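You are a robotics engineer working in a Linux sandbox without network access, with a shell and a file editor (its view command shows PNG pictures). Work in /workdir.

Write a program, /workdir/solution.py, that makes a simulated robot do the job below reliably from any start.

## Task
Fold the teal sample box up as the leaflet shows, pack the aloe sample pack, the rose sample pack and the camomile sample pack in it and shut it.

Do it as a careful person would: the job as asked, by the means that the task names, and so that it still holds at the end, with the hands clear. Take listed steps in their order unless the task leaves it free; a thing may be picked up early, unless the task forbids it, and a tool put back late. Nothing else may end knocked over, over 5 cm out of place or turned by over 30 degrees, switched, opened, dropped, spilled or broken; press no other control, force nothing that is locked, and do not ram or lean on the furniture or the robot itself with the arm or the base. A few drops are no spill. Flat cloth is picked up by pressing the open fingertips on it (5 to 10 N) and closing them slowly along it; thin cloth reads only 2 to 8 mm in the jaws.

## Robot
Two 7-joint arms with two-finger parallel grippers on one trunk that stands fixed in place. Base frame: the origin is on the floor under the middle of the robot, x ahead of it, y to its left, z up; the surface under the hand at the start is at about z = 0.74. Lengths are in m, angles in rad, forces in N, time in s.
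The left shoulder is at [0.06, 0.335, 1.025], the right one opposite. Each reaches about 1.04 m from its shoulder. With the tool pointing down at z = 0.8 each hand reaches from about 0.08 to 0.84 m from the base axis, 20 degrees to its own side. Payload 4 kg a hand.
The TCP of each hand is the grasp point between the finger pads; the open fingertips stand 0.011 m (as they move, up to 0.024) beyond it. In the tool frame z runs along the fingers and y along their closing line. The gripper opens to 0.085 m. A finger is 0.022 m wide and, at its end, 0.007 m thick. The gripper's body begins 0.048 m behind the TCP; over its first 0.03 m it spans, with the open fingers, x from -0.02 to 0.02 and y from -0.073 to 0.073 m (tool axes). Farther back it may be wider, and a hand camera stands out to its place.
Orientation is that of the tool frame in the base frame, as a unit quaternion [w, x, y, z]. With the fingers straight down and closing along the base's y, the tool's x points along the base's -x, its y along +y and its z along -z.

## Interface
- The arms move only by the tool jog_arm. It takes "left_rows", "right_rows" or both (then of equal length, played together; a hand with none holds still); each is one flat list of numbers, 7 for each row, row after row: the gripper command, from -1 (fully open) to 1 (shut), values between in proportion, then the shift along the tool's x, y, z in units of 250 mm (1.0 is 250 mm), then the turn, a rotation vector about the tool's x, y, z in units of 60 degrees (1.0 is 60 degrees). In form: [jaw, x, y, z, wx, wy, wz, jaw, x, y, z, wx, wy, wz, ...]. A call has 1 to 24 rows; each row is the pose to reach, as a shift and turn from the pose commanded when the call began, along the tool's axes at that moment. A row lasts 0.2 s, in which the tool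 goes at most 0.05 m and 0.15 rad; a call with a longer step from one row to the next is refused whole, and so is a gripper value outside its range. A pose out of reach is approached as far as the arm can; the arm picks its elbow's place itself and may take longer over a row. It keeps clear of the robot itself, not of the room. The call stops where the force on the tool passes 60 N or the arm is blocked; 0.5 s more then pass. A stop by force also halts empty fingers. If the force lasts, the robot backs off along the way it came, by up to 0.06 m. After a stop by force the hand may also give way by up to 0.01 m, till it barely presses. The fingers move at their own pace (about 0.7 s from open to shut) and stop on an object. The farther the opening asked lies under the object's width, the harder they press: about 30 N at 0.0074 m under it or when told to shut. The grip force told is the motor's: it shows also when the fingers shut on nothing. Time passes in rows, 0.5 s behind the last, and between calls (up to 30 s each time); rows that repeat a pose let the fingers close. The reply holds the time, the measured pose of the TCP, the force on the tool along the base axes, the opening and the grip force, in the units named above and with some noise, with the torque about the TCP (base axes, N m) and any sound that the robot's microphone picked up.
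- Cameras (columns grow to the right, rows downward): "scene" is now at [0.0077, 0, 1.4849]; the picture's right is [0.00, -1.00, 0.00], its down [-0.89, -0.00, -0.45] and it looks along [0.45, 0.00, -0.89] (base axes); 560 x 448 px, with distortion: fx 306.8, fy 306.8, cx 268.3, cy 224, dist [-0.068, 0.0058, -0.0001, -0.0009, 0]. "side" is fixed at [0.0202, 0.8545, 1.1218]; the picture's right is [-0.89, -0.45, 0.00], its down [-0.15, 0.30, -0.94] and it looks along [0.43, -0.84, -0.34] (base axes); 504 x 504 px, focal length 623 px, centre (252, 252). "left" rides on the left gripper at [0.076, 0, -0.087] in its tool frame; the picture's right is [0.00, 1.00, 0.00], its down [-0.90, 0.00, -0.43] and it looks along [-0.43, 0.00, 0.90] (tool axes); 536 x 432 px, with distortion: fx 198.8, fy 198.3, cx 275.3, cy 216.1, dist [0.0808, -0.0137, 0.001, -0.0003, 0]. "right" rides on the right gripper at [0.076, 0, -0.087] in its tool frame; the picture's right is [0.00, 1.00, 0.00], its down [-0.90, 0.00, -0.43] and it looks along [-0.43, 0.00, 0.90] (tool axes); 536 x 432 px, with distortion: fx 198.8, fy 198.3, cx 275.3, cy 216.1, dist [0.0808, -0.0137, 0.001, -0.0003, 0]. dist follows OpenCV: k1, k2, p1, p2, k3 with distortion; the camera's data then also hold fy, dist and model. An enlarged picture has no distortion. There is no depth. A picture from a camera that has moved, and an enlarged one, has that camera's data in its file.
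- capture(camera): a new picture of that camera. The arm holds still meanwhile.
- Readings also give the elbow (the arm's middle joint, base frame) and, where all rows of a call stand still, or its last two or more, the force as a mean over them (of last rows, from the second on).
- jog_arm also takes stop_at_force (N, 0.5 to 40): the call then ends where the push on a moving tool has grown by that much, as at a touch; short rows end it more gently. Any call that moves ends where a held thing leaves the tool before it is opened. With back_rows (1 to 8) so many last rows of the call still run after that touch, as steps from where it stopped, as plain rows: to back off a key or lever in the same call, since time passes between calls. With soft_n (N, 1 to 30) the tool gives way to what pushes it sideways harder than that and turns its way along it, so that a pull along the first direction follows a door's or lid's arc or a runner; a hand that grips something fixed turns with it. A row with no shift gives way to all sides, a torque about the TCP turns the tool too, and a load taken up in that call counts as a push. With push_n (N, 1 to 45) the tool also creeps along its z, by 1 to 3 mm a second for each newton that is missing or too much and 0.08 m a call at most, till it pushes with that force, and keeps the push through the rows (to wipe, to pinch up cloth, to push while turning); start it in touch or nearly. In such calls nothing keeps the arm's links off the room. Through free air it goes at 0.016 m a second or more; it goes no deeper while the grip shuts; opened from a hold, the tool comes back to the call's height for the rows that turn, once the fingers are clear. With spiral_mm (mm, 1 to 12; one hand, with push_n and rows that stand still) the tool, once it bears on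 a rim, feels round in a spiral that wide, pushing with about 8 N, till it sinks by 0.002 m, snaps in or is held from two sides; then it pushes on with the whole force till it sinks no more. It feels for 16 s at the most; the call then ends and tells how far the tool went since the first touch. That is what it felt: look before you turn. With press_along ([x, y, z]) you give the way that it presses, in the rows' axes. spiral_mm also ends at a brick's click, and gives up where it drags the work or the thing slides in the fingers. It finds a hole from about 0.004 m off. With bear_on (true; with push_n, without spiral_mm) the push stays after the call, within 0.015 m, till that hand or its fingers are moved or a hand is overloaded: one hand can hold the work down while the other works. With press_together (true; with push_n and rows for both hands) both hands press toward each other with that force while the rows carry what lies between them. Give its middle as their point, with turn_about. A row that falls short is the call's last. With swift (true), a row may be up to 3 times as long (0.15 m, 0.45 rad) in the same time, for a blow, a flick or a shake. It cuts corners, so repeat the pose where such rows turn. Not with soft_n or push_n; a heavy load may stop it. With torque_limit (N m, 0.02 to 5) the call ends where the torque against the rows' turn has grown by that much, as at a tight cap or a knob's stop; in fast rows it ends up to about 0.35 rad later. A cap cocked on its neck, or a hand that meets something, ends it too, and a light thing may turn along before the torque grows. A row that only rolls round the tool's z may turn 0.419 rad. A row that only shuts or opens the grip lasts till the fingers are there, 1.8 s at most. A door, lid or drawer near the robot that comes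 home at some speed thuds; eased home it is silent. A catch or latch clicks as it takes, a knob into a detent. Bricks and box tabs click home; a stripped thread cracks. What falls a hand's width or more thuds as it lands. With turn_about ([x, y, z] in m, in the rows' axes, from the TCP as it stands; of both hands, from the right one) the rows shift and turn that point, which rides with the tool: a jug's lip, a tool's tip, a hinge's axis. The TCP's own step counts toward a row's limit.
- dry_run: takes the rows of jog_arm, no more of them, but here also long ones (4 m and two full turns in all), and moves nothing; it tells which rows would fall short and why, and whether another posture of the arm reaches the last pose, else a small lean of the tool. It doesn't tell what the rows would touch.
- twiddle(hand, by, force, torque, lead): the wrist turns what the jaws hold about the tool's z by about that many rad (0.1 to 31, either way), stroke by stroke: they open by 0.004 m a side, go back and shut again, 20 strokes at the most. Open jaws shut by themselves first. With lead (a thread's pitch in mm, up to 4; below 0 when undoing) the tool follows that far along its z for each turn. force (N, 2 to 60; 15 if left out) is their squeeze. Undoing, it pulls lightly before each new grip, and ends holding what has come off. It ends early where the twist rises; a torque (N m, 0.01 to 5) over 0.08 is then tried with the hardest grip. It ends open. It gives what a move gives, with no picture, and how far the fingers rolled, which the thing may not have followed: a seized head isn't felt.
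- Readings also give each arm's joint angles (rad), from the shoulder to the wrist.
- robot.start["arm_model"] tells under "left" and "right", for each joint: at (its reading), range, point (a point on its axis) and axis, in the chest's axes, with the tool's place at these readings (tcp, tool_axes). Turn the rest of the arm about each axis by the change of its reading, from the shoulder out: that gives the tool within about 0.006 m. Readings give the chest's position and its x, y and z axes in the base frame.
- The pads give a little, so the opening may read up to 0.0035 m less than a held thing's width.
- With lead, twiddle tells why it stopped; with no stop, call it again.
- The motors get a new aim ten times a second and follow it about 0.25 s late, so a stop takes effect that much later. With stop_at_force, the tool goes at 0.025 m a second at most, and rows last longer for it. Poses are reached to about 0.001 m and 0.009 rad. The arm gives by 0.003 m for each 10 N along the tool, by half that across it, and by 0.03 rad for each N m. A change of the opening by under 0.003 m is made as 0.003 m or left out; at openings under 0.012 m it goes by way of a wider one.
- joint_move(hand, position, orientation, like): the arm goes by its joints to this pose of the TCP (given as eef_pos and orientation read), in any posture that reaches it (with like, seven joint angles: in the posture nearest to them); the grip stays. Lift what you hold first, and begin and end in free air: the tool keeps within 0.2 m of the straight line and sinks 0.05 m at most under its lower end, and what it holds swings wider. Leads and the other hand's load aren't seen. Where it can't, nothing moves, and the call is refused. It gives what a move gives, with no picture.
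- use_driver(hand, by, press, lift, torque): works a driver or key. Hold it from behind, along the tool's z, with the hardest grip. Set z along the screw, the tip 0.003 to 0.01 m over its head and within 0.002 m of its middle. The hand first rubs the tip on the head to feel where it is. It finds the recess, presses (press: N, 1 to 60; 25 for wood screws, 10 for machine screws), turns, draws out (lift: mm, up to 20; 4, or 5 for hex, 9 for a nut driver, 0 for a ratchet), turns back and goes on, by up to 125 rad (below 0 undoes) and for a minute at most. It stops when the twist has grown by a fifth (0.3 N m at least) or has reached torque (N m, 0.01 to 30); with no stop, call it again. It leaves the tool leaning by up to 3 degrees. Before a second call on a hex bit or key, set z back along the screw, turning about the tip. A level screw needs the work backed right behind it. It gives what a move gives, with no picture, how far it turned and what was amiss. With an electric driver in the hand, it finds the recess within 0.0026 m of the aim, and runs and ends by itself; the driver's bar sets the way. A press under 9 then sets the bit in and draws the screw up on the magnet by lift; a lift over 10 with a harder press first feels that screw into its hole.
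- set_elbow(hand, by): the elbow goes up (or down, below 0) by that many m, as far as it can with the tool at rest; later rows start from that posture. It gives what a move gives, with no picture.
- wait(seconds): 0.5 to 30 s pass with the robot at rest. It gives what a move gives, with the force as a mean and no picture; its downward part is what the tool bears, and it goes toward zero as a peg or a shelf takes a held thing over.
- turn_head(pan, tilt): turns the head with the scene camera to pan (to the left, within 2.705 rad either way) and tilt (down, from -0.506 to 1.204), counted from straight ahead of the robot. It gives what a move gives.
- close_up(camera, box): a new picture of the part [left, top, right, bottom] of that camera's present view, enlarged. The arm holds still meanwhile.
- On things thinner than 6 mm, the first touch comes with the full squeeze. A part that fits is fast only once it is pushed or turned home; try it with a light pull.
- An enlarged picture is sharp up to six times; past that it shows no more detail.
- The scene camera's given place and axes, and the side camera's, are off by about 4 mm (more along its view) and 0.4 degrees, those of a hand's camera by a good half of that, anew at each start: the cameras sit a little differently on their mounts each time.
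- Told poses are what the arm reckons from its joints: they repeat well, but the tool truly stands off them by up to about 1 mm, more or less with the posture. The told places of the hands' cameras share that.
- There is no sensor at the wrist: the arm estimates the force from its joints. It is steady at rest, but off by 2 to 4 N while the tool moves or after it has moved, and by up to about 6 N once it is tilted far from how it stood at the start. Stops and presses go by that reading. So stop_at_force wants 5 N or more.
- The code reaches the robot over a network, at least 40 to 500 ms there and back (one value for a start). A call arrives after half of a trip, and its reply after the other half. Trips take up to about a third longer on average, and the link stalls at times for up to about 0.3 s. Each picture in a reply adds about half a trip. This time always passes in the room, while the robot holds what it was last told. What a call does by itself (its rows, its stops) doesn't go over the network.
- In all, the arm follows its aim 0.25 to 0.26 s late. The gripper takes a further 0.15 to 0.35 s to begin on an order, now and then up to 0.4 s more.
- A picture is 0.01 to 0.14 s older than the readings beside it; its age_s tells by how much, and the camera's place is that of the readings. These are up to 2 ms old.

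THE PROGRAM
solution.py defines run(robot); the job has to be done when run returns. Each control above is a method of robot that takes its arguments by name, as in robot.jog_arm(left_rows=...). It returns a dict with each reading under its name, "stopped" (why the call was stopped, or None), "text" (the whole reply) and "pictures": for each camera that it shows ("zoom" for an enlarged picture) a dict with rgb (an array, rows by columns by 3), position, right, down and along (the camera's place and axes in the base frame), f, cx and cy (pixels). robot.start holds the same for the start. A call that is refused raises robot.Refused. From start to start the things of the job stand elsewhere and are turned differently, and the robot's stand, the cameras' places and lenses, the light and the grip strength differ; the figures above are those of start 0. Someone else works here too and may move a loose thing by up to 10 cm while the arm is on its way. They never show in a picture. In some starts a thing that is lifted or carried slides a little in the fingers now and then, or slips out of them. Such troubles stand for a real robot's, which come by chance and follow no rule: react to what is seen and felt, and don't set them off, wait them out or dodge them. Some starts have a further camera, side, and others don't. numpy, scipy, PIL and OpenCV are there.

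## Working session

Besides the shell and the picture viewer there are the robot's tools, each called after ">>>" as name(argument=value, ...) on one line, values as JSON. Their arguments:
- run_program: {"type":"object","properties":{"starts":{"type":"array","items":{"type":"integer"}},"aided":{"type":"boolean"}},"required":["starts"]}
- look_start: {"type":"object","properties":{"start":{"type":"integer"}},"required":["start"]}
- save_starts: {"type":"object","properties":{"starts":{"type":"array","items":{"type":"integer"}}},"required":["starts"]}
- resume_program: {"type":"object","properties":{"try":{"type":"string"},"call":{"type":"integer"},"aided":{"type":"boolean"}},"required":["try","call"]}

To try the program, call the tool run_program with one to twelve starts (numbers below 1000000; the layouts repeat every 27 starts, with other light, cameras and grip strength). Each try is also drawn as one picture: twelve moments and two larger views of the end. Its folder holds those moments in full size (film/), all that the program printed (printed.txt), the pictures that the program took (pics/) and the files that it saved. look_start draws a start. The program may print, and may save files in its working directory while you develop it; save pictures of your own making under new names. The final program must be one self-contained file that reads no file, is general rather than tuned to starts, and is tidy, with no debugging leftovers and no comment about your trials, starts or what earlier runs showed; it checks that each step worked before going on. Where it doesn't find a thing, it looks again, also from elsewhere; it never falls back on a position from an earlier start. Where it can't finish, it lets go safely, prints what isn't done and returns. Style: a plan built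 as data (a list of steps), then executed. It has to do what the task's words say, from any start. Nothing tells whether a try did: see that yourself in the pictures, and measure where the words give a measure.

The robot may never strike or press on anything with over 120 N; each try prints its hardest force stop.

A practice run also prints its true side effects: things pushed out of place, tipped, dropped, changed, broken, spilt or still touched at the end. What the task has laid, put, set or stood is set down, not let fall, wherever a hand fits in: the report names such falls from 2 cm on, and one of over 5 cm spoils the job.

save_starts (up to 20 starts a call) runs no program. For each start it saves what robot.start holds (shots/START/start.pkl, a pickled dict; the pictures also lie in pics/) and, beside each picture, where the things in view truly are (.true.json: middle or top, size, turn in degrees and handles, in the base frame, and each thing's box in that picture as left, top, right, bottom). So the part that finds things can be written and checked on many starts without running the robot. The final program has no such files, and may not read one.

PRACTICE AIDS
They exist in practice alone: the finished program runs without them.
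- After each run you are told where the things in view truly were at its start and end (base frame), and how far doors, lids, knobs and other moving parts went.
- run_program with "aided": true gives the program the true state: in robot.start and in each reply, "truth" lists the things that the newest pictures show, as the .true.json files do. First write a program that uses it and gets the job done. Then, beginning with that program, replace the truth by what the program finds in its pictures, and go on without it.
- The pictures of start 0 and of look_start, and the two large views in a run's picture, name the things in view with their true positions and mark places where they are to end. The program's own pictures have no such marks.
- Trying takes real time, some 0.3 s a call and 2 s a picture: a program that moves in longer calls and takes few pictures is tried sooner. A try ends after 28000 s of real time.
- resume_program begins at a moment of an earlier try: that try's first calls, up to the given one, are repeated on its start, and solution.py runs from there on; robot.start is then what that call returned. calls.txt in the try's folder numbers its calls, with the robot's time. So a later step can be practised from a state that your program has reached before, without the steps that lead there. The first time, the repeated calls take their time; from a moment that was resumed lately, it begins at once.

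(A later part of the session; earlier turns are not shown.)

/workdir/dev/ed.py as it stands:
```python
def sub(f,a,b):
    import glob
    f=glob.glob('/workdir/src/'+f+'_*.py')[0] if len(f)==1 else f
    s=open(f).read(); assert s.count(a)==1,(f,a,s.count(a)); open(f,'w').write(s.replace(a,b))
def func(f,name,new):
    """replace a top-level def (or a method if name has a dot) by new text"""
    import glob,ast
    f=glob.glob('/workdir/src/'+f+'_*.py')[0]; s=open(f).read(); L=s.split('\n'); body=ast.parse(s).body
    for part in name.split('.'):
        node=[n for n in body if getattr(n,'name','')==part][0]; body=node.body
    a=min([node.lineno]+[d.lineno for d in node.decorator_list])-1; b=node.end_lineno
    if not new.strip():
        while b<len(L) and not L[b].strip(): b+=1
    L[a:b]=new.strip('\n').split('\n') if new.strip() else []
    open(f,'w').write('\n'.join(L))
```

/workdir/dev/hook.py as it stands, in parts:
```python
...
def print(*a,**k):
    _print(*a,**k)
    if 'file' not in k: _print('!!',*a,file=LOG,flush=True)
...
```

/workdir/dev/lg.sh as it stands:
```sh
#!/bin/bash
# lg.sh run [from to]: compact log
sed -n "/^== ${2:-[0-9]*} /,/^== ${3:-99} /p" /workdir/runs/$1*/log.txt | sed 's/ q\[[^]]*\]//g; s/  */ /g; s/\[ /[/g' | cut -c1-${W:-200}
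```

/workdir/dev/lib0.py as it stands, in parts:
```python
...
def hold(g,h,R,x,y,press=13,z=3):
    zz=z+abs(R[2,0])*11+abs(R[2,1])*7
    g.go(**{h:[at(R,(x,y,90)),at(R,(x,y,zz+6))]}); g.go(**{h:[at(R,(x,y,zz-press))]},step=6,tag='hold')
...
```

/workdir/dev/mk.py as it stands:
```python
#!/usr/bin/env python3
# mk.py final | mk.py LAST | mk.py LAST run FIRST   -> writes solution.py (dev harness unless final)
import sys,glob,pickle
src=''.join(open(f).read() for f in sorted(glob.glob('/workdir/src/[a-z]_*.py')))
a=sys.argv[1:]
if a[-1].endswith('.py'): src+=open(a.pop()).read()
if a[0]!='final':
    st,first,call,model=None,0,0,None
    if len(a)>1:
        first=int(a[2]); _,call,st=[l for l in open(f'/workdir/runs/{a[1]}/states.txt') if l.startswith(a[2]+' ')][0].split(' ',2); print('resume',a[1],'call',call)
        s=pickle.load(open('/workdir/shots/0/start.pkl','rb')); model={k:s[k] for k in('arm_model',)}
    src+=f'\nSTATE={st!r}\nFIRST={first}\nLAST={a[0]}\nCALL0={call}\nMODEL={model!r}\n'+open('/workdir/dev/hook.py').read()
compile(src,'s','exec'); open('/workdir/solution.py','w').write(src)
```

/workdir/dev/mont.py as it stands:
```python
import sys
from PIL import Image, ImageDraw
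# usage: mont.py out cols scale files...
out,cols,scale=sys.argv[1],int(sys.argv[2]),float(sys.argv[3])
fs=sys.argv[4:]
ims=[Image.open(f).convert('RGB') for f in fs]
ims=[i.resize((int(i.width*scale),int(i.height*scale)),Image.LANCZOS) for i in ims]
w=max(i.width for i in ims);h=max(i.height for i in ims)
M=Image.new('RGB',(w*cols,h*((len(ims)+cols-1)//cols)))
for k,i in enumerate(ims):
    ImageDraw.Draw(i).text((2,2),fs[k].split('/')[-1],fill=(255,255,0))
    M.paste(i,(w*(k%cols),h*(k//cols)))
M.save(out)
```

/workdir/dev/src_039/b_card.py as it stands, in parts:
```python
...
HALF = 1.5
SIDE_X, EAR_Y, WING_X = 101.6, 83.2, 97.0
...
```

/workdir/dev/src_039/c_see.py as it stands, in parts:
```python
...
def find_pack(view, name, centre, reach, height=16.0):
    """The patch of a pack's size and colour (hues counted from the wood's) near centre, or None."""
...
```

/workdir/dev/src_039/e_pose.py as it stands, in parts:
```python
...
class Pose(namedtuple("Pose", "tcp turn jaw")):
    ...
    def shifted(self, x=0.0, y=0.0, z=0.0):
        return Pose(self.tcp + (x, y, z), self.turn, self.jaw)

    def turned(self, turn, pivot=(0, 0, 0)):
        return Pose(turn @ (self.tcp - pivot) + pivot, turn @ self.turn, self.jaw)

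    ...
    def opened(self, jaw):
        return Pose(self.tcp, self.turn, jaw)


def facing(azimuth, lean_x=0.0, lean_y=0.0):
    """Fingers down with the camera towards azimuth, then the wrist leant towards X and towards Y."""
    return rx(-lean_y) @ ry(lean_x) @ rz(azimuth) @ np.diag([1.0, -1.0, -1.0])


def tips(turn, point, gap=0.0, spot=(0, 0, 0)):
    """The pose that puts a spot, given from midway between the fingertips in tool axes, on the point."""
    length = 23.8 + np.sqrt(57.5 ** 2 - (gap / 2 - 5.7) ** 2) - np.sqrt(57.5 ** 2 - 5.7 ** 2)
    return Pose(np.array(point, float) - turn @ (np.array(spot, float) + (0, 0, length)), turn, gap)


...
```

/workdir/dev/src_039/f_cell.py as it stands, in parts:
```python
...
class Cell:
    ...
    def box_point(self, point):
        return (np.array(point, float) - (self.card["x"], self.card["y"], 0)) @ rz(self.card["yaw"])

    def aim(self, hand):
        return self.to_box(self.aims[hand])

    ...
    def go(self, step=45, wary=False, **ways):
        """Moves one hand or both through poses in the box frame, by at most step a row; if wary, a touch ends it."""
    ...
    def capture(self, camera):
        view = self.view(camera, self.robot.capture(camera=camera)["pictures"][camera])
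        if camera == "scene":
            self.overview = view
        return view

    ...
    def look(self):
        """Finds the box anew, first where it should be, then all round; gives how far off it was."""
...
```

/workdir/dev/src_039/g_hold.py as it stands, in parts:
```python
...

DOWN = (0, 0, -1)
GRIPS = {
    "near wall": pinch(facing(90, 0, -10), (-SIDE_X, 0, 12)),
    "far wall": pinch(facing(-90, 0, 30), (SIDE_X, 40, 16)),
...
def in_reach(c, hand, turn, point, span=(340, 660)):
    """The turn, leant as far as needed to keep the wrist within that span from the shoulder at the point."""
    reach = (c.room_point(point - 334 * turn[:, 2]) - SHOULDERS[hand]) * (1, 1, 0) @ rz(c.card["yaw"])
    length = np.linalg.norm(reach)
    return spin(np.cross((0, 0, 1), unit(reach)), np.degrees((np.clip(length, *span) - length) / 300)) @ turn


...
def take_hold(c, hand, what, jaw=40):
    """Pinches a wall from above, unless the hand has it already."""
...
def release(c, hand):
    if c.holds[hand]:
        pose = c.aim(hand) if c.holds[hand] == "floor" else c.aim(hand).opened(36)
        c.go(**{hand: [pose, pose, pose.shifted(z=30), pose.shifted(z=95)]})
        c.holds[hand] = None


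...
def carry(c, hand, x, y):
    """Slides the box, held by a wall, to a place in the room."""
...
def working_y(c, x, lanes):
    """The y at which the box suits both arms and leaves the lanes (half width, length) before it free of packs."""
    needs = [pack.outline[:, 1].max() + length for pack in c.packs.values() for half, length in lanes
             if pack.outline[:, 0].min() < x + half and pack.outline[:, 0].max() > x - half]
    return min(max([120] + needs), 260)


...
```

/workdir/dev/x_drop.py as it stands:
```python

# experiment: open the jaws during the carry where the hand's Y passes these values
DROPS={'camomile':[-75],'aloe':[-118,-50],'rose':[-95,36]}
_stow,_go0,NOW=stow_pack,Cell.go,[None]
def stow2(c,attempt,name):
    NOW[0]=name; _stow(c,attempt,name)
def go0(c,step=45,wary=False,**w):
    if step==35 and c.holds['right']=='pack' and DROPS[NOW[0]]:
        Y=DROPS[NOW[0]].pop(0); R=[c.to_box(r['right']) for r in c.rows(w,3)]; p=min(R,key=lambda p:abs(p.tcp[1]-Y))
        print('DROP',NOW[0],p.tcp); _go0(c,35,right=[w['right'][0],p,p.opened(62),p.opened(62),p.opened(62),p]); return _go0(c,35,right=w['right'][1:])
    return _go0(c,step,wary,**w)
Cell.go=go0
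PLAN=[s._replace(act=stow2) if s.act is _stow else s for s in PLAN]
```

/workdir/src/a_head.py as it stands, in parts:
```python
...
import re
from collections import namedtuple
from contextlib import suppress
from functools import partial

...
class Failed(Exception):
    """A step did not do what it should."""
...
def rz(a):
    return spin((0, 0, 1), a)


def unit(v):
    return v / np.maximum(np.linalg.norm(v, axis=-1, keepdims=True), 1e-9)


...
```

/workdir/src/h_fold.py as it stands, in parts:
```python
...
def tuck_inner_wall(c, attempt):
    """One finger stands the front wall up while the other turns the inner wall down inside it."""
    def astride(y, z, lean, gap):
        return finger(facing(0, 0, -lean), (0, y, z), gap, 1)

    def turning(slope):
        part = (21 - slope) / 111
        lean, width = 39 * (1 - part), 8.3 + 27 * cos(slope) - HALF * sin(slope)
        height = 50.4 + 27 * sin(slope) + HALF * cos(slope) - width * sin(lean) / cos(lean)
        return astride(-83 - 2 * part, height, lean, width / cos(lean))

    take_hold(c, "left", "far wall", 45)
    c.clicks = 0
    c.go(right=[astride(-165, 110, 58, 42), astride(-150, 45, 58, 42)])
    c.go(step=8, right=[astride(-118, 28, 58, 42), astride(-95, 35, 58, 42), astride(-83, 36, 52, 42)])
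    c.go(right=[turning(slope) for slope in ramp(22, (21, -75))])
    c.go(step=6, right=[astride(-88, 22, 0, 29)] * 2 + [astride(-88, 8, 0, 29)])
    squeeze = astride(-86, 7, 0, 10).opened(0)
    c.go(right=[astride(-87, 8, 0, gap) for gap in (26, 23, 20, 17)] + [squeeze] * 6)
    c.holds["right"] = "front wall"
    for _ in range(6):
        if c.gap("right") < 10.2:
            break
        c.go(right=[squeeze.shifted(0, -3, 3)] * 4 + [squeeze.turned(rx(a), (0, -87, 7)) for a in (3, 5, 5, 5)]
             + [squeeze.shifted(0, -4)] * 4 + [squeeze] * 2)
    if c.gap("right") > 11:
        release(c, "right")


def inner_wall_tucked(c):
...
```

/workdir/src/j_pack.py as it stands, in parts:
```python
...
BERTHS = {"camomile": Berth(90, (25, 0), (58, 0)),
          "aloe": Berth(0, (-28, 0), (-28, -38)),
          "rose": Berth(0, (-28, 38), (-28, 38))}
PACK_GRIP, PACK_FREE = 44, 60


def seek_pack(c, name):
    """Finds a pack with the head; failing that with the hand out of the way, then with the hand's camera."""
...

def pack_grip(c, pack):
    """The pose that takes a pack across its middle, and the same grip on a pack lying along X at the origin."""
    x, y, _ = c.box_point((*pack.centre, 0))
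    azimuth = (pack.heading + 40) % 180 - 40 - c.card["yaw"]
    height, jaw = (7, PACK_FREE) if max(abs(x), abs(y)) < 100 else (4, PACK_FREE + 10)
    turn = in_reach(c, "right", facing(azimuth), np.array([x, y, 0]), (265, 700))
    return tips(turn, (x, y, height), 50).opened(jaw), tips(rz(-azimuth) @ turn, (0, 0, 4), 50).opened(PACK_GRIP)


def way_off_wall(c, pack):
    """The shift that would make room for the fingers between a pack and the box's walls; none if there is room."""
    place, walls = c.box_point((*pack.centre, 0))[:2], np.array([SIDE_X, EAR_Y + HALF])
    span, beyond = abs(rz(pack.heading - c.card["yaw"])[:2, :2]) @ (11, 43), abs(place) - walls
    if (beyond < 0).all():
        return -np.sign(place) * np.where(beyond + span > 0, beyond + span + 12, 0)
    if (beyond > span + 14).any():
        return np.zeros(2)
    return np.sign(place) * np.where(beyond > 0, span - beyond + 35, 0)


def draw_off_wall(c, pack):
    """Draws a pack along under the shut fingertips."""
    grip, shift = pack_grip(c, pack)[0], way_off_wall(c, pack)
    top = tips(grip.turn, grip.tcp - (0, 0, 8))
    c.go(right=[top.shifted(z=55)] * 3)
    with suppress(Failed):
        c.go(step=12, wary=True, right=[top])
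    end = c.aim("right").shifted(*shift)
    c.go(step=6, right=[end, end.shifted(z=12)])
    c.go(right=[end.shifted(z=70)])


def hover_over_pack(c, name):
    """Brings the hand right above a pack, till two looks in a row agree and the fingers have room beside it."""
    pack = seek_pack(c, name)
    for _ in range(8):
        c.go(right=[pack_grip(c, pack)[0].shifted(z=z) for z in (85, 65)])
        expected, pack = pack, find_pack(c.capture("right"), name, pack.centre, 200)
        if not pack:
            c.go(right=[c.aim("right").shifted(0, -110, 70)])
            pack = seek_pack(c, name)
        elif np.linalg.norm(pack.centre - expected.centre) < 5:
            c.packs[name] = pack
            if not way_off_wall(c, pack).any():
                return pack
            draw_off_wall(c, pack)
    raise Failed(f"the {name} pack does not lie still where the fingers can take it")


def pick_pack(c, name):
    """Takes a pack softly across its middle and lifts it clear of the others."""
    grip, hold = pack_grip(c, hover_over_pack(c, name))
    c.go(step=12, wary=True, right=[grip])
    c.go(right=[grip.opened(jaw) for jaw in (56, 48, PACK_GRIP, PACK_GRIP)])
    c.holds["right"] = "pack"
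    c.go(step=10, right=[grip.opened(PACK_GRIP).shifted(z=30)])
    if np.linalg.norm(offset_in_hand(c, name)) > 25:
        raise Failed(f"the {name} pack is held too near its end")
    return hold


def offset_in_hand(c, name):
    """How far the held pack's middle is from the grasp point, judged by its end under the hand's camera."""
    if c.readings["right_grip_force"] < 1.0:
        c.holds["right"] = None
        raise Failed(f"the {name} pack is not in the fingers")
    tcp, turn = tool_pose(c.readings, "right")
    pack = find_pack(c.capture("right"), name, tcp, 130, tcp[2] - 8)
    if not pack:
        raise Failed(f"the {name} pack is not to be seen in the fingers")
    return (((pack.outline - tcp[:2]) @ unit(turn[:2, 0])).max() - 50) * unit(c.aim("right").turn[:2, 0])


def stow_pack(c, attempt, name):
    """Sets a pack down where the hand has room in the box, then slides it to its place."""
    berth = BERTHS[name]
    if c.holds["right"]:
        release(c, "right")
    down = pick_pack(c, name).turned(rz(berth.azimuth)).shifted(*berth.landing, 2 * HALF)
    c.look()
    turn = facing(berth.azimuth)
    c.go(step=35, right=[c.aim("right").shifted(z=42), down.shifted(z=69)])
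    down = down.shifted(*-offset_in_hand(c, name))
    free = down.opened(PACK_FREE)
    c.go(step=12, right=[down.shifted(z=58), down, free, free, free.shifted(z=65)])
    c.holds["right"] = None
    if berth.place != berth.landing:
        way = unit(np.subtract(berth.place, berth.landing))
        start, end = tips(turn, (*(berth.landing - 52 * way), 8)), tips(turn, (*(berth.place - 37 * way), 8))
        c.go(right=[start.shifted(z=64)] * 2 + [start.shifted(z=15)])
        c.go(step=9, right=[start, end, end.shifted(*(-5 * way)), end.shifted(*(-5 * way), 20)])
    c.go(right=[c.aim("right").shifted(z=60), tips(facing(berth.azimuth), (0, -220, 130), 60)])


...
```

```bash
cd /workdir && cat > /tmp/e.py <<'E'
import sys; sys.path.insert(0,'/workdir/dev')
from ed import *
func('j','pack_grip','''
def footprint(c, pack):
    """A pack's place in the box frame, and how far from it fingers beside the pack reach along X and Y."""
    return c.box_point((*pack.centre, 0))[:2], abs(rz(pack.heading - c.card["yaw"])[:2, :2]) @ (11, PACK_FREE / 2 + 13)


def pack_grip(c, pack):
    """The pose that takes a pack across its middle, and the same grip on a pack lying along X at the origin."""
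    place, span = footprint(c, pack)
    point, jaw = np.r_[place, 4], PACK_FREE + 10
    if (abs(place) < WALLS).all():
        point, jaw = np.r_[np.clip(place, span - (98, 76), (98, 81) - span), 4 + 2 * HALF], PACK_FREE
    azimuth = (pack.heading + 40) % 180 - 40 - c.card["yaw"]
    turn = in_reach(c, "right", facing(azimuth), point, (265, 700))
    return tips(turn, point, 50).opened(jaw), tips(rz(-azimuth) @ turn, (0, 0, 4), 50).opened(PACK_GRIP)
''')
func('j','way_off_wall','''
def way_off_wall(c, pack):
    """The shift that makes room for the fingers between the box and a pack outside it; zero if there is room."""
    place, span = footprint(c, pack)
    beyond = abs(place) - WALLS
    return np.sign(place) * np.where((beyond > 0) & (beyond < span + 14).all(), span - beyond + 45, 0)
''')
sub('j','PACK_GRIP, PACK_FREE = 44, 60','PACK_GRIP, PACK_FREE = 44, 60\nWALLS = np.array([SIDE_X, EAR_Y])')
sub('j','tcp[2] - 8)','tcp[2] - 11)')
sub('j','''    if c.holds["right"]:
        release(c, "right")
    down =''','''    release(c, "right")
    c.look()
    down =''')
E
python3 /tmp/e.py && sed -i "s/^DROPS=.*/DROPS={'camomile':[-105],'aloe':[-50],'rose':[-88,36]}/" dev/x_drop.py && python3 dev/mk.py None 039_start299 18 dev/x_drop.py
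```

```text
resume 039_start299 call 173
```

>>> resume_program(try="039_start299", call=173, aided=true)

```text
start 299: the program ran to its end; ended at 496 s after 100 calls; force stops 0; side effects: camomile sample pack was let fall 5 cm into its place; picture: runs/041_start299/film.png
truly, at the start (base frame, m): teal sample box middle [0.5, 0.101, 0.741], turned 12.0 degrees; aloe sample pack middle [0.41, -0.193, 0.752], turned -70.0 degrees; teal sample box inside top [0.5, 0.103, 0.743], turned 12.0 degrees; rose sample pack middle [0.515, -0.187, 0.752], turned -98.0 degrees; camomile sample pack middle [0.652, -0.139, 0.752], turned -62.0 degrees; teal sample box back wall middle [0.477, 0.21, 0.741], turned to -0.0 degrees (shut 90.0, open 0.0); teal sample box right side middle [0.623, 0.128, 0.741], turned to 0.0 degrees (shut 90.0, open 0.0); teal sample box right back ear middle [0.6, 0.236, 0.741], turned to 0.0 degrees (shut 90.0, open 0.0); teal sample box left side middle [0.377, 0.075, 0.741], turned to 0.0 degrees (shut 90.0, open 0.0); teal sample box front wall middle [0.523, -0.008, 0.741], turned to -0.0 degrees (shut 90.0, open 0.0); teal sample box left back ear middle [0.354, 0.183, 0.741], turned to 0.0 degrees (shut 90.0, open 0.0); teal sample box lid middle [0.454, 0.314, 0.741], turned to 0.0 degrees (shut 90.0, open 0.0); teal sample box right lid wing middle [0.567, 0.341, 0.741], turned to 0.0 degrees (shut 90.0, open 0.0); teal sample box right front ear middle [0.647, 0.018, 0.741], turned to -0.0 degrees (shut 90.0, open 0.0); teal sample box wall top middle [0.529, -0.035, 0.741], turned to -0.0 degrees (shut 90.0, open 0.0); teal sample box inner wall middle [0.535, -0.062, 0.741], turned to -0.0 degrees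 (shut 90.0, open 0.0)
truly, at the end (base frame, m): teal sample box middle [0.44, 0.125, 0.741], turned 2.0 degrees; aloe sample pack middle [0.41, -0.193, 0.752], turned -70.0 degrees; teal sample box inside top [0.44, 0.127, 0.743], turned 2.0 degrees; rose sample pack middle [0.515, -0.187, 0.752], turned -98.0 degrees; camomile sample pack middle [0.537, 0.004, 0.771]; teal sample box lid flap middle [0.431, 0.391, 0.879], turned to 48.5 degrees (shut 90.0, open 0.0); teal sample box lid middle [0.434, 0.321, 0.814], turned to -0.8 degrees (shut 90.0, open 0.0); teal sample box left lid wing middle [0.338, 0.309, 0.832], turned to 93.2 degrees (shut 90.0, open 0.0); teal sample box right lid wing middle [0.531, 0.316, 0.832], turned to 89.7 degrees (shut 90.0, open 0.0); teal sample box wall top middle [0.443, 0.042, 0.791], turned to 87.2 degrees (shut 90.0, open 0.0); teal sample box front wall middle [0.443, 0.038, 0.766], turned to 89.4 degrees (shut 90.0, open 0.0); teal sample box inner wall middle [0.443, 0.046, 0.767], turned to 91.9 degrees (shut 90.0, open 0.0); teal sample box left front ear middle [0.371, 0.039, 0.766], turned to 89.6 degrees (shut 90.0, open 0.0); teal sample box right front ear middle [0.516, 0.044, 0.766], turned to 89.6 degrees (shut 90.0, open 0.0); teal sample box back wall middle [0.437, 0.232, 0.755], turned to 34.2 degrees (shut 90.0, open 0.0); teal sample box right back ear middle [0.512, 0.209, 0.766], turned to 93.2 degrees (shut 90.0, open 0.0)
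truly, parts that move: teal sample box back wall turns from 90 (shut) to 0 (open) degrees: -0 at the start, -0 to 34.8 on the way, 34.2 at the end; teal sample box right side turns from 90 (shut) to 0 (open) degrees: 0 at the start, 0 to 90 on the way, 90 at the end; teal sample box right back ear turns from 90 (shut) to 0 (open) degrees: 0 at the start, 0 to 93.2 on the way, 93.2 at the end; teal sample box left side turns from 90 (shut) to 0 (open) degrees: 0 at the start, 0 to 89.9 on the way, 89.9 at the end; teal sample box front wall turns from 90 (shut) to 0 (open) degrees: -0 at the start, -0 to 89.5 on the way, 89.4 at the end; teal sample box left back ear turns from 90 (shut) to 0 (open) degrees: 0 at the start, 0 to 93.6 on the way, 93.6 at the end; teal sample box lid turns from 90 (shut) to 0 (open) degrees: 0 at the start, -0.8 to 0 on the way, -0.8 at the end; teal sample box right lid wing turns from 90 (shut) to 0 (open) degrees: 0 at the start, 0 to 89.7 on the way, 89.7 at the end
DROP camomile [  96.2 -106.1   96.7]
Could not pack the camomile sample pack: the camomile pack is not in the fingers
Could not pack the camomile sample pack: the camomile pack does not lie still where the fingers can take it
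Could not pack the camomile sample pack: the camomile pack does not lie still where the fingers can take it
Could not pack the camomile sample pack: the camomile pack does not lie still where the fingers can take it
NOT DONE 18 pack the camomile sample pack
```

```bash
cd /workdir && dev/lg.sh 041_start299 | sed 's/ l \[.*| r/ r/; s/array//g' | grep "pack cam" | cut -c1-105 | sed -n '4,9p'; cd runs/041_start299; ls v*.jpg | sed -n '7,12p' | tr '\n' ' '; python3 ../../dev/mont.py /tmp/m.png 2 1 $(ls v*.jpg | sed -n '9,10p')
```

```text
 pack camomile scene (([554.7, 6.6]), 72, ([56.9, 107.7])) true [0.538, 0.005, 0.772] None
 pack camomile right (([525.1, 1.8]), 108, ([79.1, 70.4])) true [0.538, 0.005, 0.772] None
 pack camomile right None true [0.538, 0.005, 0.772] None
 pack camomile scene (([554.5, 6.7]), 73, ([57.3, 107.1])) true [0.538, 0.005, 0.772] None
 pack camomile right (([525.3, 1.3]), 8, ([68.7, 80.7])) true [0.538, 0.005, 0.772] None
 pack camomile right (([520.6, 9.8]), 110, ([108.6, 68.1])) true [0.538, 0.005, 0.772] None
v193.jpg v195.jpg v197.jpg v199.jpg v201.jpg v203.jpg 
```

View /tmp/m.png

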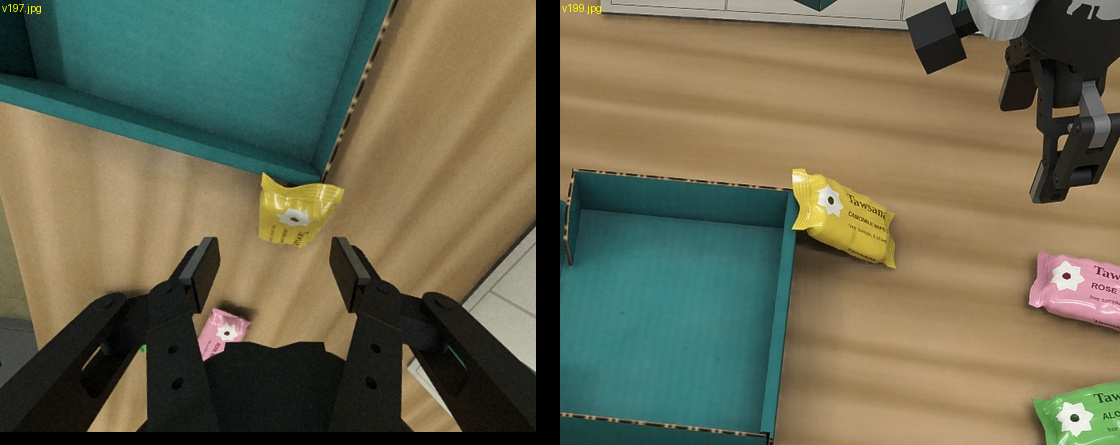

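```bash
cd /workdir && cat > /tmp/e.py <<'E'
import sys; sys.path.insert(0,'/workdir/dev')
from ed import *
sub('a','from contextlib import suppress\n','')
func('j','way_off_wall','')
func('j','draw_off_wall','''
def make_way(c, pack):
    """Slides the box away from a pack that lies against it, so that the fingers have room; tells whether it did."""
    place, span = footprint(c, pack)
    if (abs(place) < WALLS).all() or (abs(place) > WALLS + span + 14).any():
        return False
    take_hold(c, "right", "near wall's front end", 30)
    carry(c, "right", c.card["x"], min(c.card["y"] + 60, FARTHEST_Y))
    release(c, "right")
    return True
''')
sub('j','''    """A pack's place in the box frame, and how far from it fingers beside the pack reach along X and Y."""
    return c.box_point((*pack.centre, 0))[:2], abs(rz(pack.heading - c.card["yaw"])[:2, :2]) @ (11, PACK_FREE / 2 + 13)''',
'''    """A pack's place in the box frame, and how far a rectangle about it (half sizes) reaches along X and Y."""
    return c.box_point((*pack.centre, 0))[:2], abs(rz(pack.heading - c.card["yaw"])[:2, :2]) @ (along, across)''')
sub('j','def footprint(c, pack):','def footprint(c, pack, along, across):')
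sub('j','''    place, span = footprint(c, pack)
    point''','''    place, span = footprint(c, pack, 11, PACK_FREE / 2 + 13)
    point''')
sub('j','''    place, span = footprint(c, pack)
    if (abs(place) < WALLS).all() or (abs(place) > WALLS + span + 14).any():''','''    place, span = footprint(c, pack, 52, 57)
    if (abs(place) < WALLS).all() or (abs(place) > WALLS + span).any():''')
func('j','hover_over_pack','''
def hover_over_pack(c, name):
    """Brings the hand right above a pack and follows it, till two looks in a row agree on where it lies."""
    pack = seek_pack(c, name)
    if make_way(c, pack):
        pack = seek_pack(c, name)
    for _ in range(6):
        c.go(right=[pack_grip(c, pack)[0].shifted(z=z) for z in (85, 65)])
        expected, pack = pack, find_pack(c.capture("right"), name, pack.centre, 200)
        if not pack:
            c.go(right=[c.aim("right").shifted(0, -110, 70)])
            pack = seek_pack(c, name)
        elif np.linalg.norm(pack.centre - expected.centre) < 5:
            c.packs[name] = pack
            return pack
    raise Failed(f"the looks do not agree on where the {name} pack lies")
''')
sub('g','''    return min(max([120] + needs), 260)''','''    return min(max([BEST_Y] + needs), FARTHEST_Y)''')
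sub('g','''DOWN = (0, 0, -1)
''','''DOWN = (0, 0, -1)
BEST_Y, FARTHEST_Y = 120, 260
''')
E
python3 /tmp/e.py && python3 dev/mk.py None 039_start299 18 dev/x_drop.py
```

```text
resume 039_start299 call 173
```

>>> resume_program(try="039_start299", call=173, aided=true)

```text
start 299: the program ran to its end; ended at 521 s after 118 calls; force stops 0; side effects: camomile sample pack was let fall 5 cm into its place; picture: runs/042_start299/film.png
truly, at the start (base frame, m): teal sample box middle [0.5, 0.101, 0.741], turned 12.0 degrees; aloe sample pack middle [0.41, -0.193, 0.752], turned -70.0 degrees; teal sample box inside top [0.5, 0.103, 0.743], turned 12.0 degrees; rose sample pack middle [0.515, -0.187, 0.752], turned -98.0 degrees; camomile sample pack middle [0.652, -0.139, 0.752], turned -62.0 degrees; teal sample box back wall middle [0.477, 0.21, 0.741], turned to -0.0 degrees (shut 90.0, open 0.0); teal sample box right side middle [0.623, 0.128, 0.741], turned to 0.0 degrees (shut 90.0, open 0.0); teal sample box right back ear middle [0.6, 0.236, 0.741], turned to 0.0 degrees (shut 90.0, open 0.0); teal sample box left side middle [0.377, 0.075, 0.741], turned to 0.0 degrees (shut 90.0, open 0.0); teal sample box front wall middle [0.523, -0.008, 0.741], turned to -0.0 degrees (shut 90.0, open 0.0); teal sample box left back ear middle [0.354, 0.183, 0.741], turned to 0.0 degrees (shut 90.0, open 0.0); teal sample box lid middle [0.454, 0.314, 0.741], turned to 0.0 degrees (shut 90.0, open 0.0); teal sample box right lid wing middle [0.567, 0.341, 0.741], turned to 0.0 degrees (shut 90.0, open 0.0); teal sample box right front ear middle [0.647, 0.018, 0.741], turned to -0.0 degrees (shut 90.0, open 0.0); teal sample box wall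 top middle [0.529, -0.035, 0.741], turned to -0.0 degrees (shut 90.0, open 0.0); teal sample box inner wall middle [0.535, -0.062, 0.741], turned to -0.0 degrees (shut 90.0, open 0.0)
truly, at the end (base frame, m): teal sample box middle [0.452, 0.257, 0.741], turned 3.0 degrees; aloe sample pack middle [0.41, -0.193, 0.752], turned -70.0 degrees; teal sample box inside top [0.452, 0.259, 0.743], turned 3.0 degrees; rose sample pack middle [0.515, -0.187, 0.752], turned -98.0 degrees; camomile sample pack middle [0.548, 0.128, 0.769]; teal sample box lid flap middle [0.439, 0.527, 0.874], turned to 48.5 degrees (shut 90.0, open 0.0); teal sample box lid middle [0.442, 0.454, 0.811], turned to -1.4 degrees (shut 90.0, open 0.0); teal sample box left lid wing middle [0.347, 0.442, 0.829], turned to 93.1 degrees (shut 90.0, open 0.0); teal sample box right lid wing middle [0.54, 0.452, 0.829], turned to 89.6 degrees (shut 90.0, open 0.0); teal sample box back wall middle [0.447, 0.364, 0.755], turned to 33.0 degrees (shut 90.0, open 0.0); teal sample box left back ear middle [0.374, 0.335, 0.766], turned to 93.5 degrees (shut 90.0, open 0.0); teal sample box right back ear middle [0.522, 0.342, 0.766], turned to 93.0 degrees (shut 90.0, open 0.0); teal sample box left side middle [0.351, 0.252, 0.766], turned to 90.0 degrees (shut 90.0, open 0.0); teal sample box right side middle [0.554, 0.262, 0.766], turned to 90.0 degrees (shut 90.0, open 0.0); teal sample box wall top middle [0.457, 0.174, 0.791], turned to 89.0 degrees (shut 90.0, open 0.0); lavender wipes pack middle [0.44, 0.725, 0.787], turned -92.0 degrees
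truly, parts that move: teal sample box back wall turns from 90 (shut) to 0 (open) degrees: -0 at the start, -0 to 34.8 on the way, 33 at the end; teal sample box right side turns from 90 (shut) to 0 (open) degrees: 0 at the start, 0 to 90 on the way, 90 at the end; teal sample box right back ear turns from 90 (shut) to 0 (open) degrees: 0 at the start, 0 to 93.2 on the way, 93 at the end; teal sample box left side turns from 90 (shut) to 0 (open) degrees: 0 at the start, 0 to 90 on the way, 90 at the end; teal sample box front wall turns from 90 (shut) to 0 (open) degrees: -0 at the start, -0 to 89.5 on the way, 89.4 at the end; teal sample box left back ear turns from 90 (shut) to 0 (open) degrees: 0 at the start, 0 to 93.6 on the way, 93.5 at the end; teal sample box lid turns from 90 (shut) to 0 (open) degrees: 0 at the start, -1.4 to 0 on the way, -1.4 at the end; teal sample box right lid wing turns from 90 (shut) to 0 (open) degrees: 0 at the start, 0 to 89.7 on the way, 89.6 at the end
DROP camomile [  95.2 -104.6   96.7]
Could not pack the camomile sample pack: the camomile pack is not in the fingers
Could not pack the camomile sample pack: the looks do not agree on where the camomile pack lies
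Could not pack the camomile sample pack: the looks do not agree on where the camomile pack lies
Could not pack the camomile sample pack: the looks do not agree on where the camomile pack lies
NOT DONE 18 pack the camomile sample pack
```

```bash
cd /workdir && cat > /tmp/e.py <<'E'
import sys; sys.path.insert(0,'/workdir/dev')
from ed import *
sub('a','from collections import namedtuple\n','from collections import namedtuple\nfrom contextlib import suppress\n')
func('j','make_way','''
def way_off_wall(c, pack):
    """The shift that makes room for the fingers between the box and a pack outside it; zero if there is room."""
    place, span = footprint(c, pack, 48, 52)
    beyond = abs(place) - WALLS
    return np.sign(place) * np.where((beyond > 0) & (beyond < span).all(), span - beyond + 45, 0)


def draw_off_wall(c, pack):
    """Comes down with shut fingers till they touch the pack, and draws it along under them."""
    top = tips(c.aim("right").turn, c.box_point((*pack.centre, 16)))
    c.go(right=[top.shifted(z=55)] * 3)
    with suppress(Failed):
        c.go(step=12, wary=True, right=[top])
    end = c.aim("right").shifted(*way_off_wall(c, pack))
    c.go(step=6, right=[end, end.shifted(z=12)])
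    c.go(right=[end.shifted(z=70)])
''')
func('j','hover_over_pack','''
def hover_over_pack(c, name):
    """Brings the hand right above a pack and follows it, till two looks in a row agree on where it lies."""
    pack = seek_pack(c, name)
    for _ in range(8):
        c.go(right=[pack_grip(c, pack)[0].shifted(z=z) for z in (85, 65)])
        expected, pack = pack, find_pack(c.capture("right"), name, pack.centre, 200)
        if not pack:
            c.go(right=[c.aim("right").shifted(0, -110, 70)])
            pack = seek_pack(c, name)
        elif way_off_wall(c, pack).any():
            draw_off_wall(c, pack)
        elif np.linalg.norm(pack.centre - expected.centre) < 5:
            c.packs[name] = pack
            return pack
    raise Failed(f"the looks do not agree on where the {name} pack lies")
''')
E
python3 /tmp/e.py && python3 dev/mk.py None 039_start299 18 dev/x_drop.py
```

```text
resume 039_start299 call 173
```

>>> resume_program(try="039_start299", call=173, aided=true)

```text
start 299: the program ran to its end; ended at 538 s after 109 calls; force stops 0; side effects: none; picture: runs/043_start299/film.png
truly, at the start (base frame, m): teal sample box middle [0.5, 0.101, 0.741], turned 12.0 degrees; aloe sample pack middle [0.41, -0.193, 0.752], turned -70.0 degrees; teal sample box inside top [0.5, 0.103, 0.743], turned 12.0 degrees; rose sample pack middle [0.515, -0.187, 0.752], turned -98.0 degrees; camomile sample pack middle [0.652, -0.139, 0.752], turned -62.0 degrees; teal sample box back wall middle [0.477, 0.21, 0.741], turned to -0.0 degrees (shut 90.0, open 0.0); teal sample box right side middle [0.623, 0.128, 0.741], turned to 0.0 degrees (shut 90.0, open 0.0); teal sample box right back ear middle [0.6, 0.236, 0.741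], turned to 0.0 degrees (shut 90.0, open 0.0); teal sample box left side middle [0.377, 0.075, 0.741], turned to 0.0 degrees (shut 90.0, open 0.0); teal sample box front wall middle [0.523, -0.008, 0.741], turned to -0.0 degrees (shut 90.0, open 0.0); teal sample box left back ear middle [0.354, 0.183, 0.741], turned to 0.0 degrees (shut 90.0, open 0.0); teal sample box lid middle [0.454, 0.314, 0.741], turned to 0.0 degrees (shut 90.0, open 0.0); teal sample box right lid wing middle [0.567, 0.341, 0.741], turned to 0.0 degrees (shut 90.0, open 0.0); teal sample box right front ear middle [0.647, 0.018, 0.741], turned to -0.0 degrees (shut 90.0, open 0.0); teal sample box wall top middle [0.529, -0.035, 0.741], turned to -0.0 degrees (shut 90.0, open 0.0); teal sample box inner wall middle [0.535, -0.062, 0.741], turned to -0.0 degrees (shut 90.0, open 0.0)
truly, at the end (base frame, m): teal sample box middle [0.447, 0.137, 0.741], turned 10.0 degrees; aloe sample pack middle [0.406, 0.078, 0.754]; teal sample box inside top [0.447, 0.138, 0.743], turned 10.0 degrees; rose sample pack middle [0.515, -0.187, 0.752], turned -98.0 degrees; camomile sample pack middle [0.503, 0.134, 0.754]; teal sample box lid flap middle [0.399, 0.402, 0.874], turned to 48.5 degrees (shut 90.0, open 0.0); teal sample box right lid wing middle [0.508, 0.341, 0.829], turned to 89.6 degrees (shut 90.0, open 0.0); teal sample box lid middle [0.412, 0.331, 0.811], turned to -1.4 degrees (shut 90.0, open 0.0); teal sample box left lid wing middle [0.318, 0.306, 0.829], turned to 93.1 degrees (shut 90.0, open 0.0); teal sample box wall top middle [0.462, 0.055, 0.791], turned to 87.3 degrees (shut 90.0, open 0.0); teal sample box front wall middle [0.463, 0.051, 0.766], turned to 89.4 degrees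 (shut 90.0, open 0.0); teal sample box inner wall middle [0.461, 0.058, 0.767], turned to 91.9 degrees (shut 90.0, open 0.0); teal sample box back wall middle [0.428, 0.242, 0.755], turned to 33.0 degrees (shut 90.0, open 0.0); teal sample box right back ear middle [0.505, 0.231, 0.766], turned to 92.6 degrees (shut 90.0, open 0.0); teal sample box right front ear middle [0.533, 0.068, 0.766], turned to 89.6 degrees (shut 90.0, open 0.0); teal sample box left back ear middle [0.359, 0.204, 0.766], turned to 92.9 degrees (shut 90.0, open 0.0)
truly, parts that move: teal sample box back wall turns from 90 (shut) to 0 (open) degrees: -0 at the start, -0 to 34.8 on the way, 33 at the end; teal sample box right side turns from 90 (shut) to 0 (open) degrees: 0 at the start, 0 to 90 on the way, 90 at the end; teal sample box right back ear turns from 90 (shut) to 0 (open) degrees: 0 at the start, 0 to 93.2 on the way, 92.6 at the end; teal sample box left side turns from 90 (shut) to 0 (open) degrees: 0 at the start, 0 to 89.9 on the way, 89.9 at the end; teal sample box front wall turns from 90 (shut) to 0 (open) degrees: -0 at the start, -0 to 89.5 on the way, 89.4 at the end; teal sample box left back ear turns from 90 (shut) to 0 (open) degrees: 0 at the start, 0 to 93.6 on the way, 92.9 at the end; teal sample box lid turns from 90 (shut) to 0 (open) degrees: 0 at the start, -1.4 to 0 on the way, -1.4 at the end; teal sample box right lid wing turns from 90 (shut) to 0 (open) degrees: 0 at the start, 0 to 89.7 on the way, 89.6 at the end
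DROP camomile [  95.1 -104.6   96.7]
Could not pack the camomile sample pack: the camomile pack is not in the fingers
DROP aloe [-46.9 -50.   96.7]
Could not pack the aloe sample pack: the aloe pack is not in the fingers
Could not pack the aloe sample pack: stopped in row 6 (right hand): the force on the tool changed by as much as was asked; the commanded pose now lies on the row's line, as far along as the tool got
Could not pack the aloe sample pack: the aloe pack is not in the fingers
Could not pack the aloe sample pack: the aloe pack is not in the fingers
NOT DONE 19 pack the aloe sample pack
```

```bash
cd /workdir; dev/lg.sh 043_start299 19 | sed 's/ l \[.*| r/ r/; s/array//g' | grep -v ">>" | cut -c1-100 | sed -n '14,60p' | grep -v "200\.\|199\.\|g78"
```

```text
 go#237 t453 r [-28.3 0.1 96.6] F[-1 -1 1] g44.0/0
!! Could not pack the aloe sample pack: the aloe pack is not in the fingers
 go#238 t455 r [-28.3 0. 96.5] F[-1 -1 1] g44.0/0
 look#242 [444.7 140.5 7.3] off 0.0 [0.97] err [0.7 -0.5] 0.3 flap 47/48, far wing 90/90, near wing 
 pack aloe scene (([411.3, 77.7]), 0, ([38., 88.])) true [0.403, 0.085, 0.754] None
 go#244 t468 r [-40.8 -31.5 92.8] F[1 0 2] g62.0/0
 pack aloe right (([404.2, 84.5]), 6, ([51.9, 93. ])) true [0.403, 0.085, 0.754] None
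 go#246 t469 r [-47.4 -32.5 92.9] F[0 1 1] g62.0/0
 pack aloe right (([404.7, 84.5]), 6, ([51.7, 92.5])) true [0.403, 0.085, 0.754] None
 go#248 t472 r [-46.5 -32.9 36.3] F[1 -1 4] g60.1/2
!! Could not pack the aloe sample pack: stopped in row 6 (right hand): the force on the tool changed
 go#249 t474 r [-46.7 -33.1 36.3] F[0 -2 4] g60.1/2
 look#253 [445.1 133.1 8.7] off 10.2 [0.96] err [1.1 -0.9] -0.3 flap 47/48, far wing 90/90, near win
 pack aloe scene (([413. , 78.2]), 8, ([50.7, 87.6])) true [0.405, 0.076, 0.754] None
 go#255 t489 r [-40.3 -32.8 92.7] F[0 -1 1] g60.5/0
 pack aloe right (([406.8, 75.9]), 7, ([52.3, 93.4])) true [0.405, 0.076, 0.754] None
 go#257 t490 r [-45.9 -32.7 93.5] F[0 0 0] g60.5/0
 pack aloe right (([406.3, 76.2]), 7, ([52. , 93.6])) true [0.405, 0.076, 0.754] None
 go#259 t493 r [-45.9 -32.7 33.2] F[0 -1 9] g61.6/2
 go#260 t495 r [-45.2 -34.6 33.9] F[1 -3 12] g46.0/4
 go#261 t496 r [-46.9 -33.1 58.4] F[0 1 0] g44.4/0
!! Could not pack the aloe sample pack: the aloe pack is not in the fingers
 go#262 t498 r [-46.9 -33.1 58.3] F[0 1 0] g44.4/0
 look#266 [444.6 134.2 9.2] off 2.2 [0.98] err [0.6 -0.8] 0.2 flap 47/48, far wing 89/90, near wing 
 pack aloe scene (([412.9, 79.5]), 9, ([50.8, 86.8])) true [0.404, 0.078, 0.754] None
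 go#268 t512 r [-40. -32.6 93.3] F[0 2 2] g59.6/0
 pack aloe right (([405.9, 77.6]), 10, ([52.6, 93.4])) true [0.404, 0.078, 0.754] None
 go#270 t514 r [-46.9 -32.8 92.4] F[0 1 2] g59.6/0
 pack aloe right (([405.9, 77.4]), 9, ([52.4, 93. ])) true [0.404, 0.078, 0.754] None
 go#272 t517 r [-47.5 -33. 31.8] F[-2 -1 10] g60.7/2
 go#273 t519 r [-46.4 -34.6 34. ] F[-1 -4 10] g46.0/4
 go#274 t520 r [-47. -33.2 57.5] F[-2 1 0] g44.4/0
!! Could not pack the aloe sample pack: the aloe pack is not in the fingers
 go#275 t522 r [-47.3 -33.2 57.1] F[-2 1 0] g44.4/0
 go#279 t534 r [-60.1 -278.5 269.4] F[1 0 0] g62.5/0
 go#280 t536 r [-59.3 -278.8 340. ] F[0 -1 1] g81.2/0
!! NOT DONE 19 pack the aloe sample pack
```

```bash
cd /workdir && cat > /tmp/e.py <<'E'
import sys; sys.path.insert(0,'/workdir/dev')
from ed import *
func('j','pick_pack','''
def pick_pack(c, name, grip):
    """Takes a pack softly across its middle and lifts it clear of the others."""
    c.go(step=12, wary=True, right=[grip])
    c.go(right=[grip.opened(jaw) for jaw in (56, 48, PACK_GRIP, PACK_GRIP)])
    c.holds["right"] = "pack"
    c.go(step=10, right=[grip.opened(PACK_GRIP).shifted(z=30)])
    if np.linalg.norm(offset_in_hand(c, name)) > 25:
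        raise Failed(f"the {name} pack is held too near its end")
''')
func('j','stow_pack','''
def put_pack(c, name, hold):
    """Sets the held pack down where the hand has room in the box, then slides it to its place."""
    azimuth, landing, place = BERTHS[name]
    down = hold.turned(rz(azimuth)).shifted(*landing, 2 * HALF)
    c.look()
    c.go(step=35, right=[c.aim("right").shifted(z=42), down.shifted(z=69)])
    down = down.shifted(*-offset_in_hand(c, name))
    free = down.opened(PACK_FREE)
    c.go(step=12, right=[down.shifted(z=58), down, free, free, free.shifted(z=65)])
    c.holds["right"] = None
    if place != landing:
        way = unit(np.subtract(place, landing))
        start, end = (tips(facing(azimuth), (*point, 8)) for point in (landing - 52 * way, place - 37 * way))
        c.go(right=[start.shifted(z=64)] * 2 + [start.shifted(z=15)])
        c.go(step=9, right=[start, end, end.shifted(*(-5 * way)), end.shifted(*(-5 * way), 20)])


def stow_pack(c, attempt, name):
    release(c, "right")
    c.look()
    pack = hover_over_pack(c, name)
    place, (grip, hold) = c.box_point((*pack.centre, 0))[:2], pack_grip(c, pack)
    if np.linalg.norm(place - BERTHS[name].place) < 30 and np.linalg.norm(place - grip.tcp[:2]) > 8:
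        print(f"The {name} pack slipped into its place and lies too near the wall to be taken again")
    else:
        pick_pack(c, name, grip)
        put_pack(c, name, hold)
    c.go(right=[c.aim("right").shifted(z=60), tips(facing(BERTHS[name].azimuth), (0, -220, 130), PACK_FREE)])
''')
E
python3 /tmp/e.py && sed -i "s/^DROPS=.*/DROPS={'camomile':[-125],'aloe':[-50],'rose':[-88,36]}/" dev/x_drop.py && python3 dev/mk.py None 039_start299 18 dev/x_drop.py
```

```text
resume 039_start299 call 173
```

>>> resume_program(try="039_start299", call=173, aided=true)

```text
start 299: the program ran to its end; ended at 688 s after 193 calls; force stops 0; side effects: new mini aloe was dropped, not set down; new mini rose was dropped, not set down; aloe sample pack was let fall 6 cm into its place; rose sample pack was let fall 6 cm into its place; picture: runs/044_start299/film.png
truly, at the start (base frame, m): teal sample box middle [0.5, 0.101, 0.741], turned 12.0 degrees; aloe sample pack middle [0.41, -0.193, 0.752], turned -70.0 degrees; teal sample box inside top [0.5, 0.103, 0.743], turned 12.0 degrees; rose sample pack middle [0.515, -0.187, 0.752], turned -98.0 degrees; camomile sample pack middle [0.652, -0.139, 0.752], turned -62.0 degrees; teal sample box back wall middle [0.477, 0.21, 0.741], turned to -0.0 degrees (shut 90.0, open 0.0); teal sample box right side middle [0.623, 0.128, 0.741], turned to 0.0 degrees (shut 90.0, open 0.0); teal sample box right back ear middle [0.6, 0.236, 0.741], turned to 0.0 degrees (shut 90.0, open 0.0); teal sample box left side middle [0.377, 0.075, 0.741], turned to 0.0 degrees (shut 90.0, open 0.0); teal sample box front wall middle [0.523, -0.008, 0.741], turned to -0.0 degrees (shut 90.0, open 0.0); teal sample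 box left back ear middle [0.354, 0.183, 0.741], turned to 0.0 degrees (shut 90.0, open 0.0); teal sample box lid middle [0.454, 0.314, 0.741], turned to 0.0 degrees (shut 90.0, open 0.0); teal sample box right lid wing middle [0.567, 0.341, 0.741], turned to 0.0 degrees (shut 90.0, open 0.0); teal sample box right front ear middle [0.647, 0.018, 0.741], turned to -0.0 degrees (shut 90.0, open 0.0); teal sample box wall top middle [0.529, -0.035, 0.741], turned to -0.0 degrees (shut 90.0, open 0.0); teal sample box inner wall middle [0.535, -0.062, 0.741], turned to -0.0 degrees (shut 90.0, open 0.0)
truly, at the end (base frame, m): teal sample box middle [0.444, 0.139, 0.741], turned 2.0 degrees; aloe sample pack middle [0.405, 0.089, 0.754]; teal sample box inside top [0.444, 0.14, 0.743], turned 2.0 degrees; rose sample pack middle [0.415, 0.177, 0.754]; camomile sample pack middle [0.501, 0.137, 0.754]; teal sample box wall top middle [0.447, 0.055, 0.791], turned to 88.4 degrees (shut 90.0, open 0.0); teal sample box front wall middle [0.447, 0.052, 0.766], turned to 89.4 degrees (shut 90.0, open 0.0); teal sample box inner wall middle [0.447, 0.059, 0.767], turned to 90.8 degrees (shut 90.0, open 0.0); teal sample box lid flap middle [0.446, 0.064, 0.768], turned to 86.3 degrees (shut 90.0, open 0.0); teal sample box back wall middle [0.44, 0.226, 0.766], turned to 87.5 degrees (shut 90.0, open 0.0); teal sample box right front ear middle [0.519, 0.058, 0.766], turned to 89.6 degrees (shut 90.0, open 0.0); teal sample box left front ear middle [0.375, 0.053, 0.766], turned to 89.6 degrees (shut 90.0, open 0.0); teal sample box left back ear middle [0.367, 0.219, 0.766], turned to 89.4 degrees (shut 90.0, open 0.0); teal sample box right back ear middle [0.515, 0.225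, 0.766], turned to 89.4 degrees (shut 90.0, open 0.0); teal sample box lid middle [0.443, 0.146, 0.789], turned to 93.4 degrees (shut 90.0, open 0.0); teal sample box right lid wing middle [0.541, 0.146, 0.77], turned to 89.0 degrees (shut 90.0, open 0.0)
truly, parts that move: teal sample box back wall turns from 90 (shut) to 0 (open) degrees: -0 at the start, -0 to 90.6 on the way, 87.5 at the end; teal sample box right side turns from 90 (shut) to 0 (open) degrees: 0 at the start, 0 to 90 on the way, 90 at the end; teal sample box right back ear turns from 90 (shut) to 0 (open) degrees: 0 at the start, 0 to 93.2 on the way, 89.4 at the end; teal sample box left side turns from 90 (shut) to 0 (open) degrees: 0 at the start, 0 to 90.3 on the way, 90 at the end; teal sample box front wall turns from 90 (shut) to 0 (open) degrees: -0 at the start, -0 to 89.5 on the way, 89.4 at the end; teal sample box left back ear turns from 90 (shut) to 0 (open) degrees: 0 at the start, 0 to 93.6 on the way, 89.4 at the end; teal sample box lid turns from 90 (shut) to 0 (open) degrees: 0 at the start, -1.2 to 93.4 on the way, 93.4 at the end; teal sample box right lid wing turns from 90 (shut) to 0 (open) degrees: 0 at the start, 0 to 89.7 on the way, 89 at the end
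DROP camomile [ 108.6 -124.5   96.7]
Could not pack the camomile sample pack: the camomile pack is not in the fingers
DROP aloe [-40.9 -48.8  96.7]
Could not pack the aloe sample pack: the aloe pack is not in the fingers
The aloe pack slipped into its place and lies too near the wall to be taken again
DROP rose [  6.1 -88.8  96.7]
Could not pack the rose sample pack: the rose pack is not in the fingers
Could not pack the rose sample pack: the looks do not agree on where the rose pack lies
DROP rose [-27.5  35.1  96.7]
Could not pack the rose sample pack: the rose pack is not in the fingers
done to 21
```

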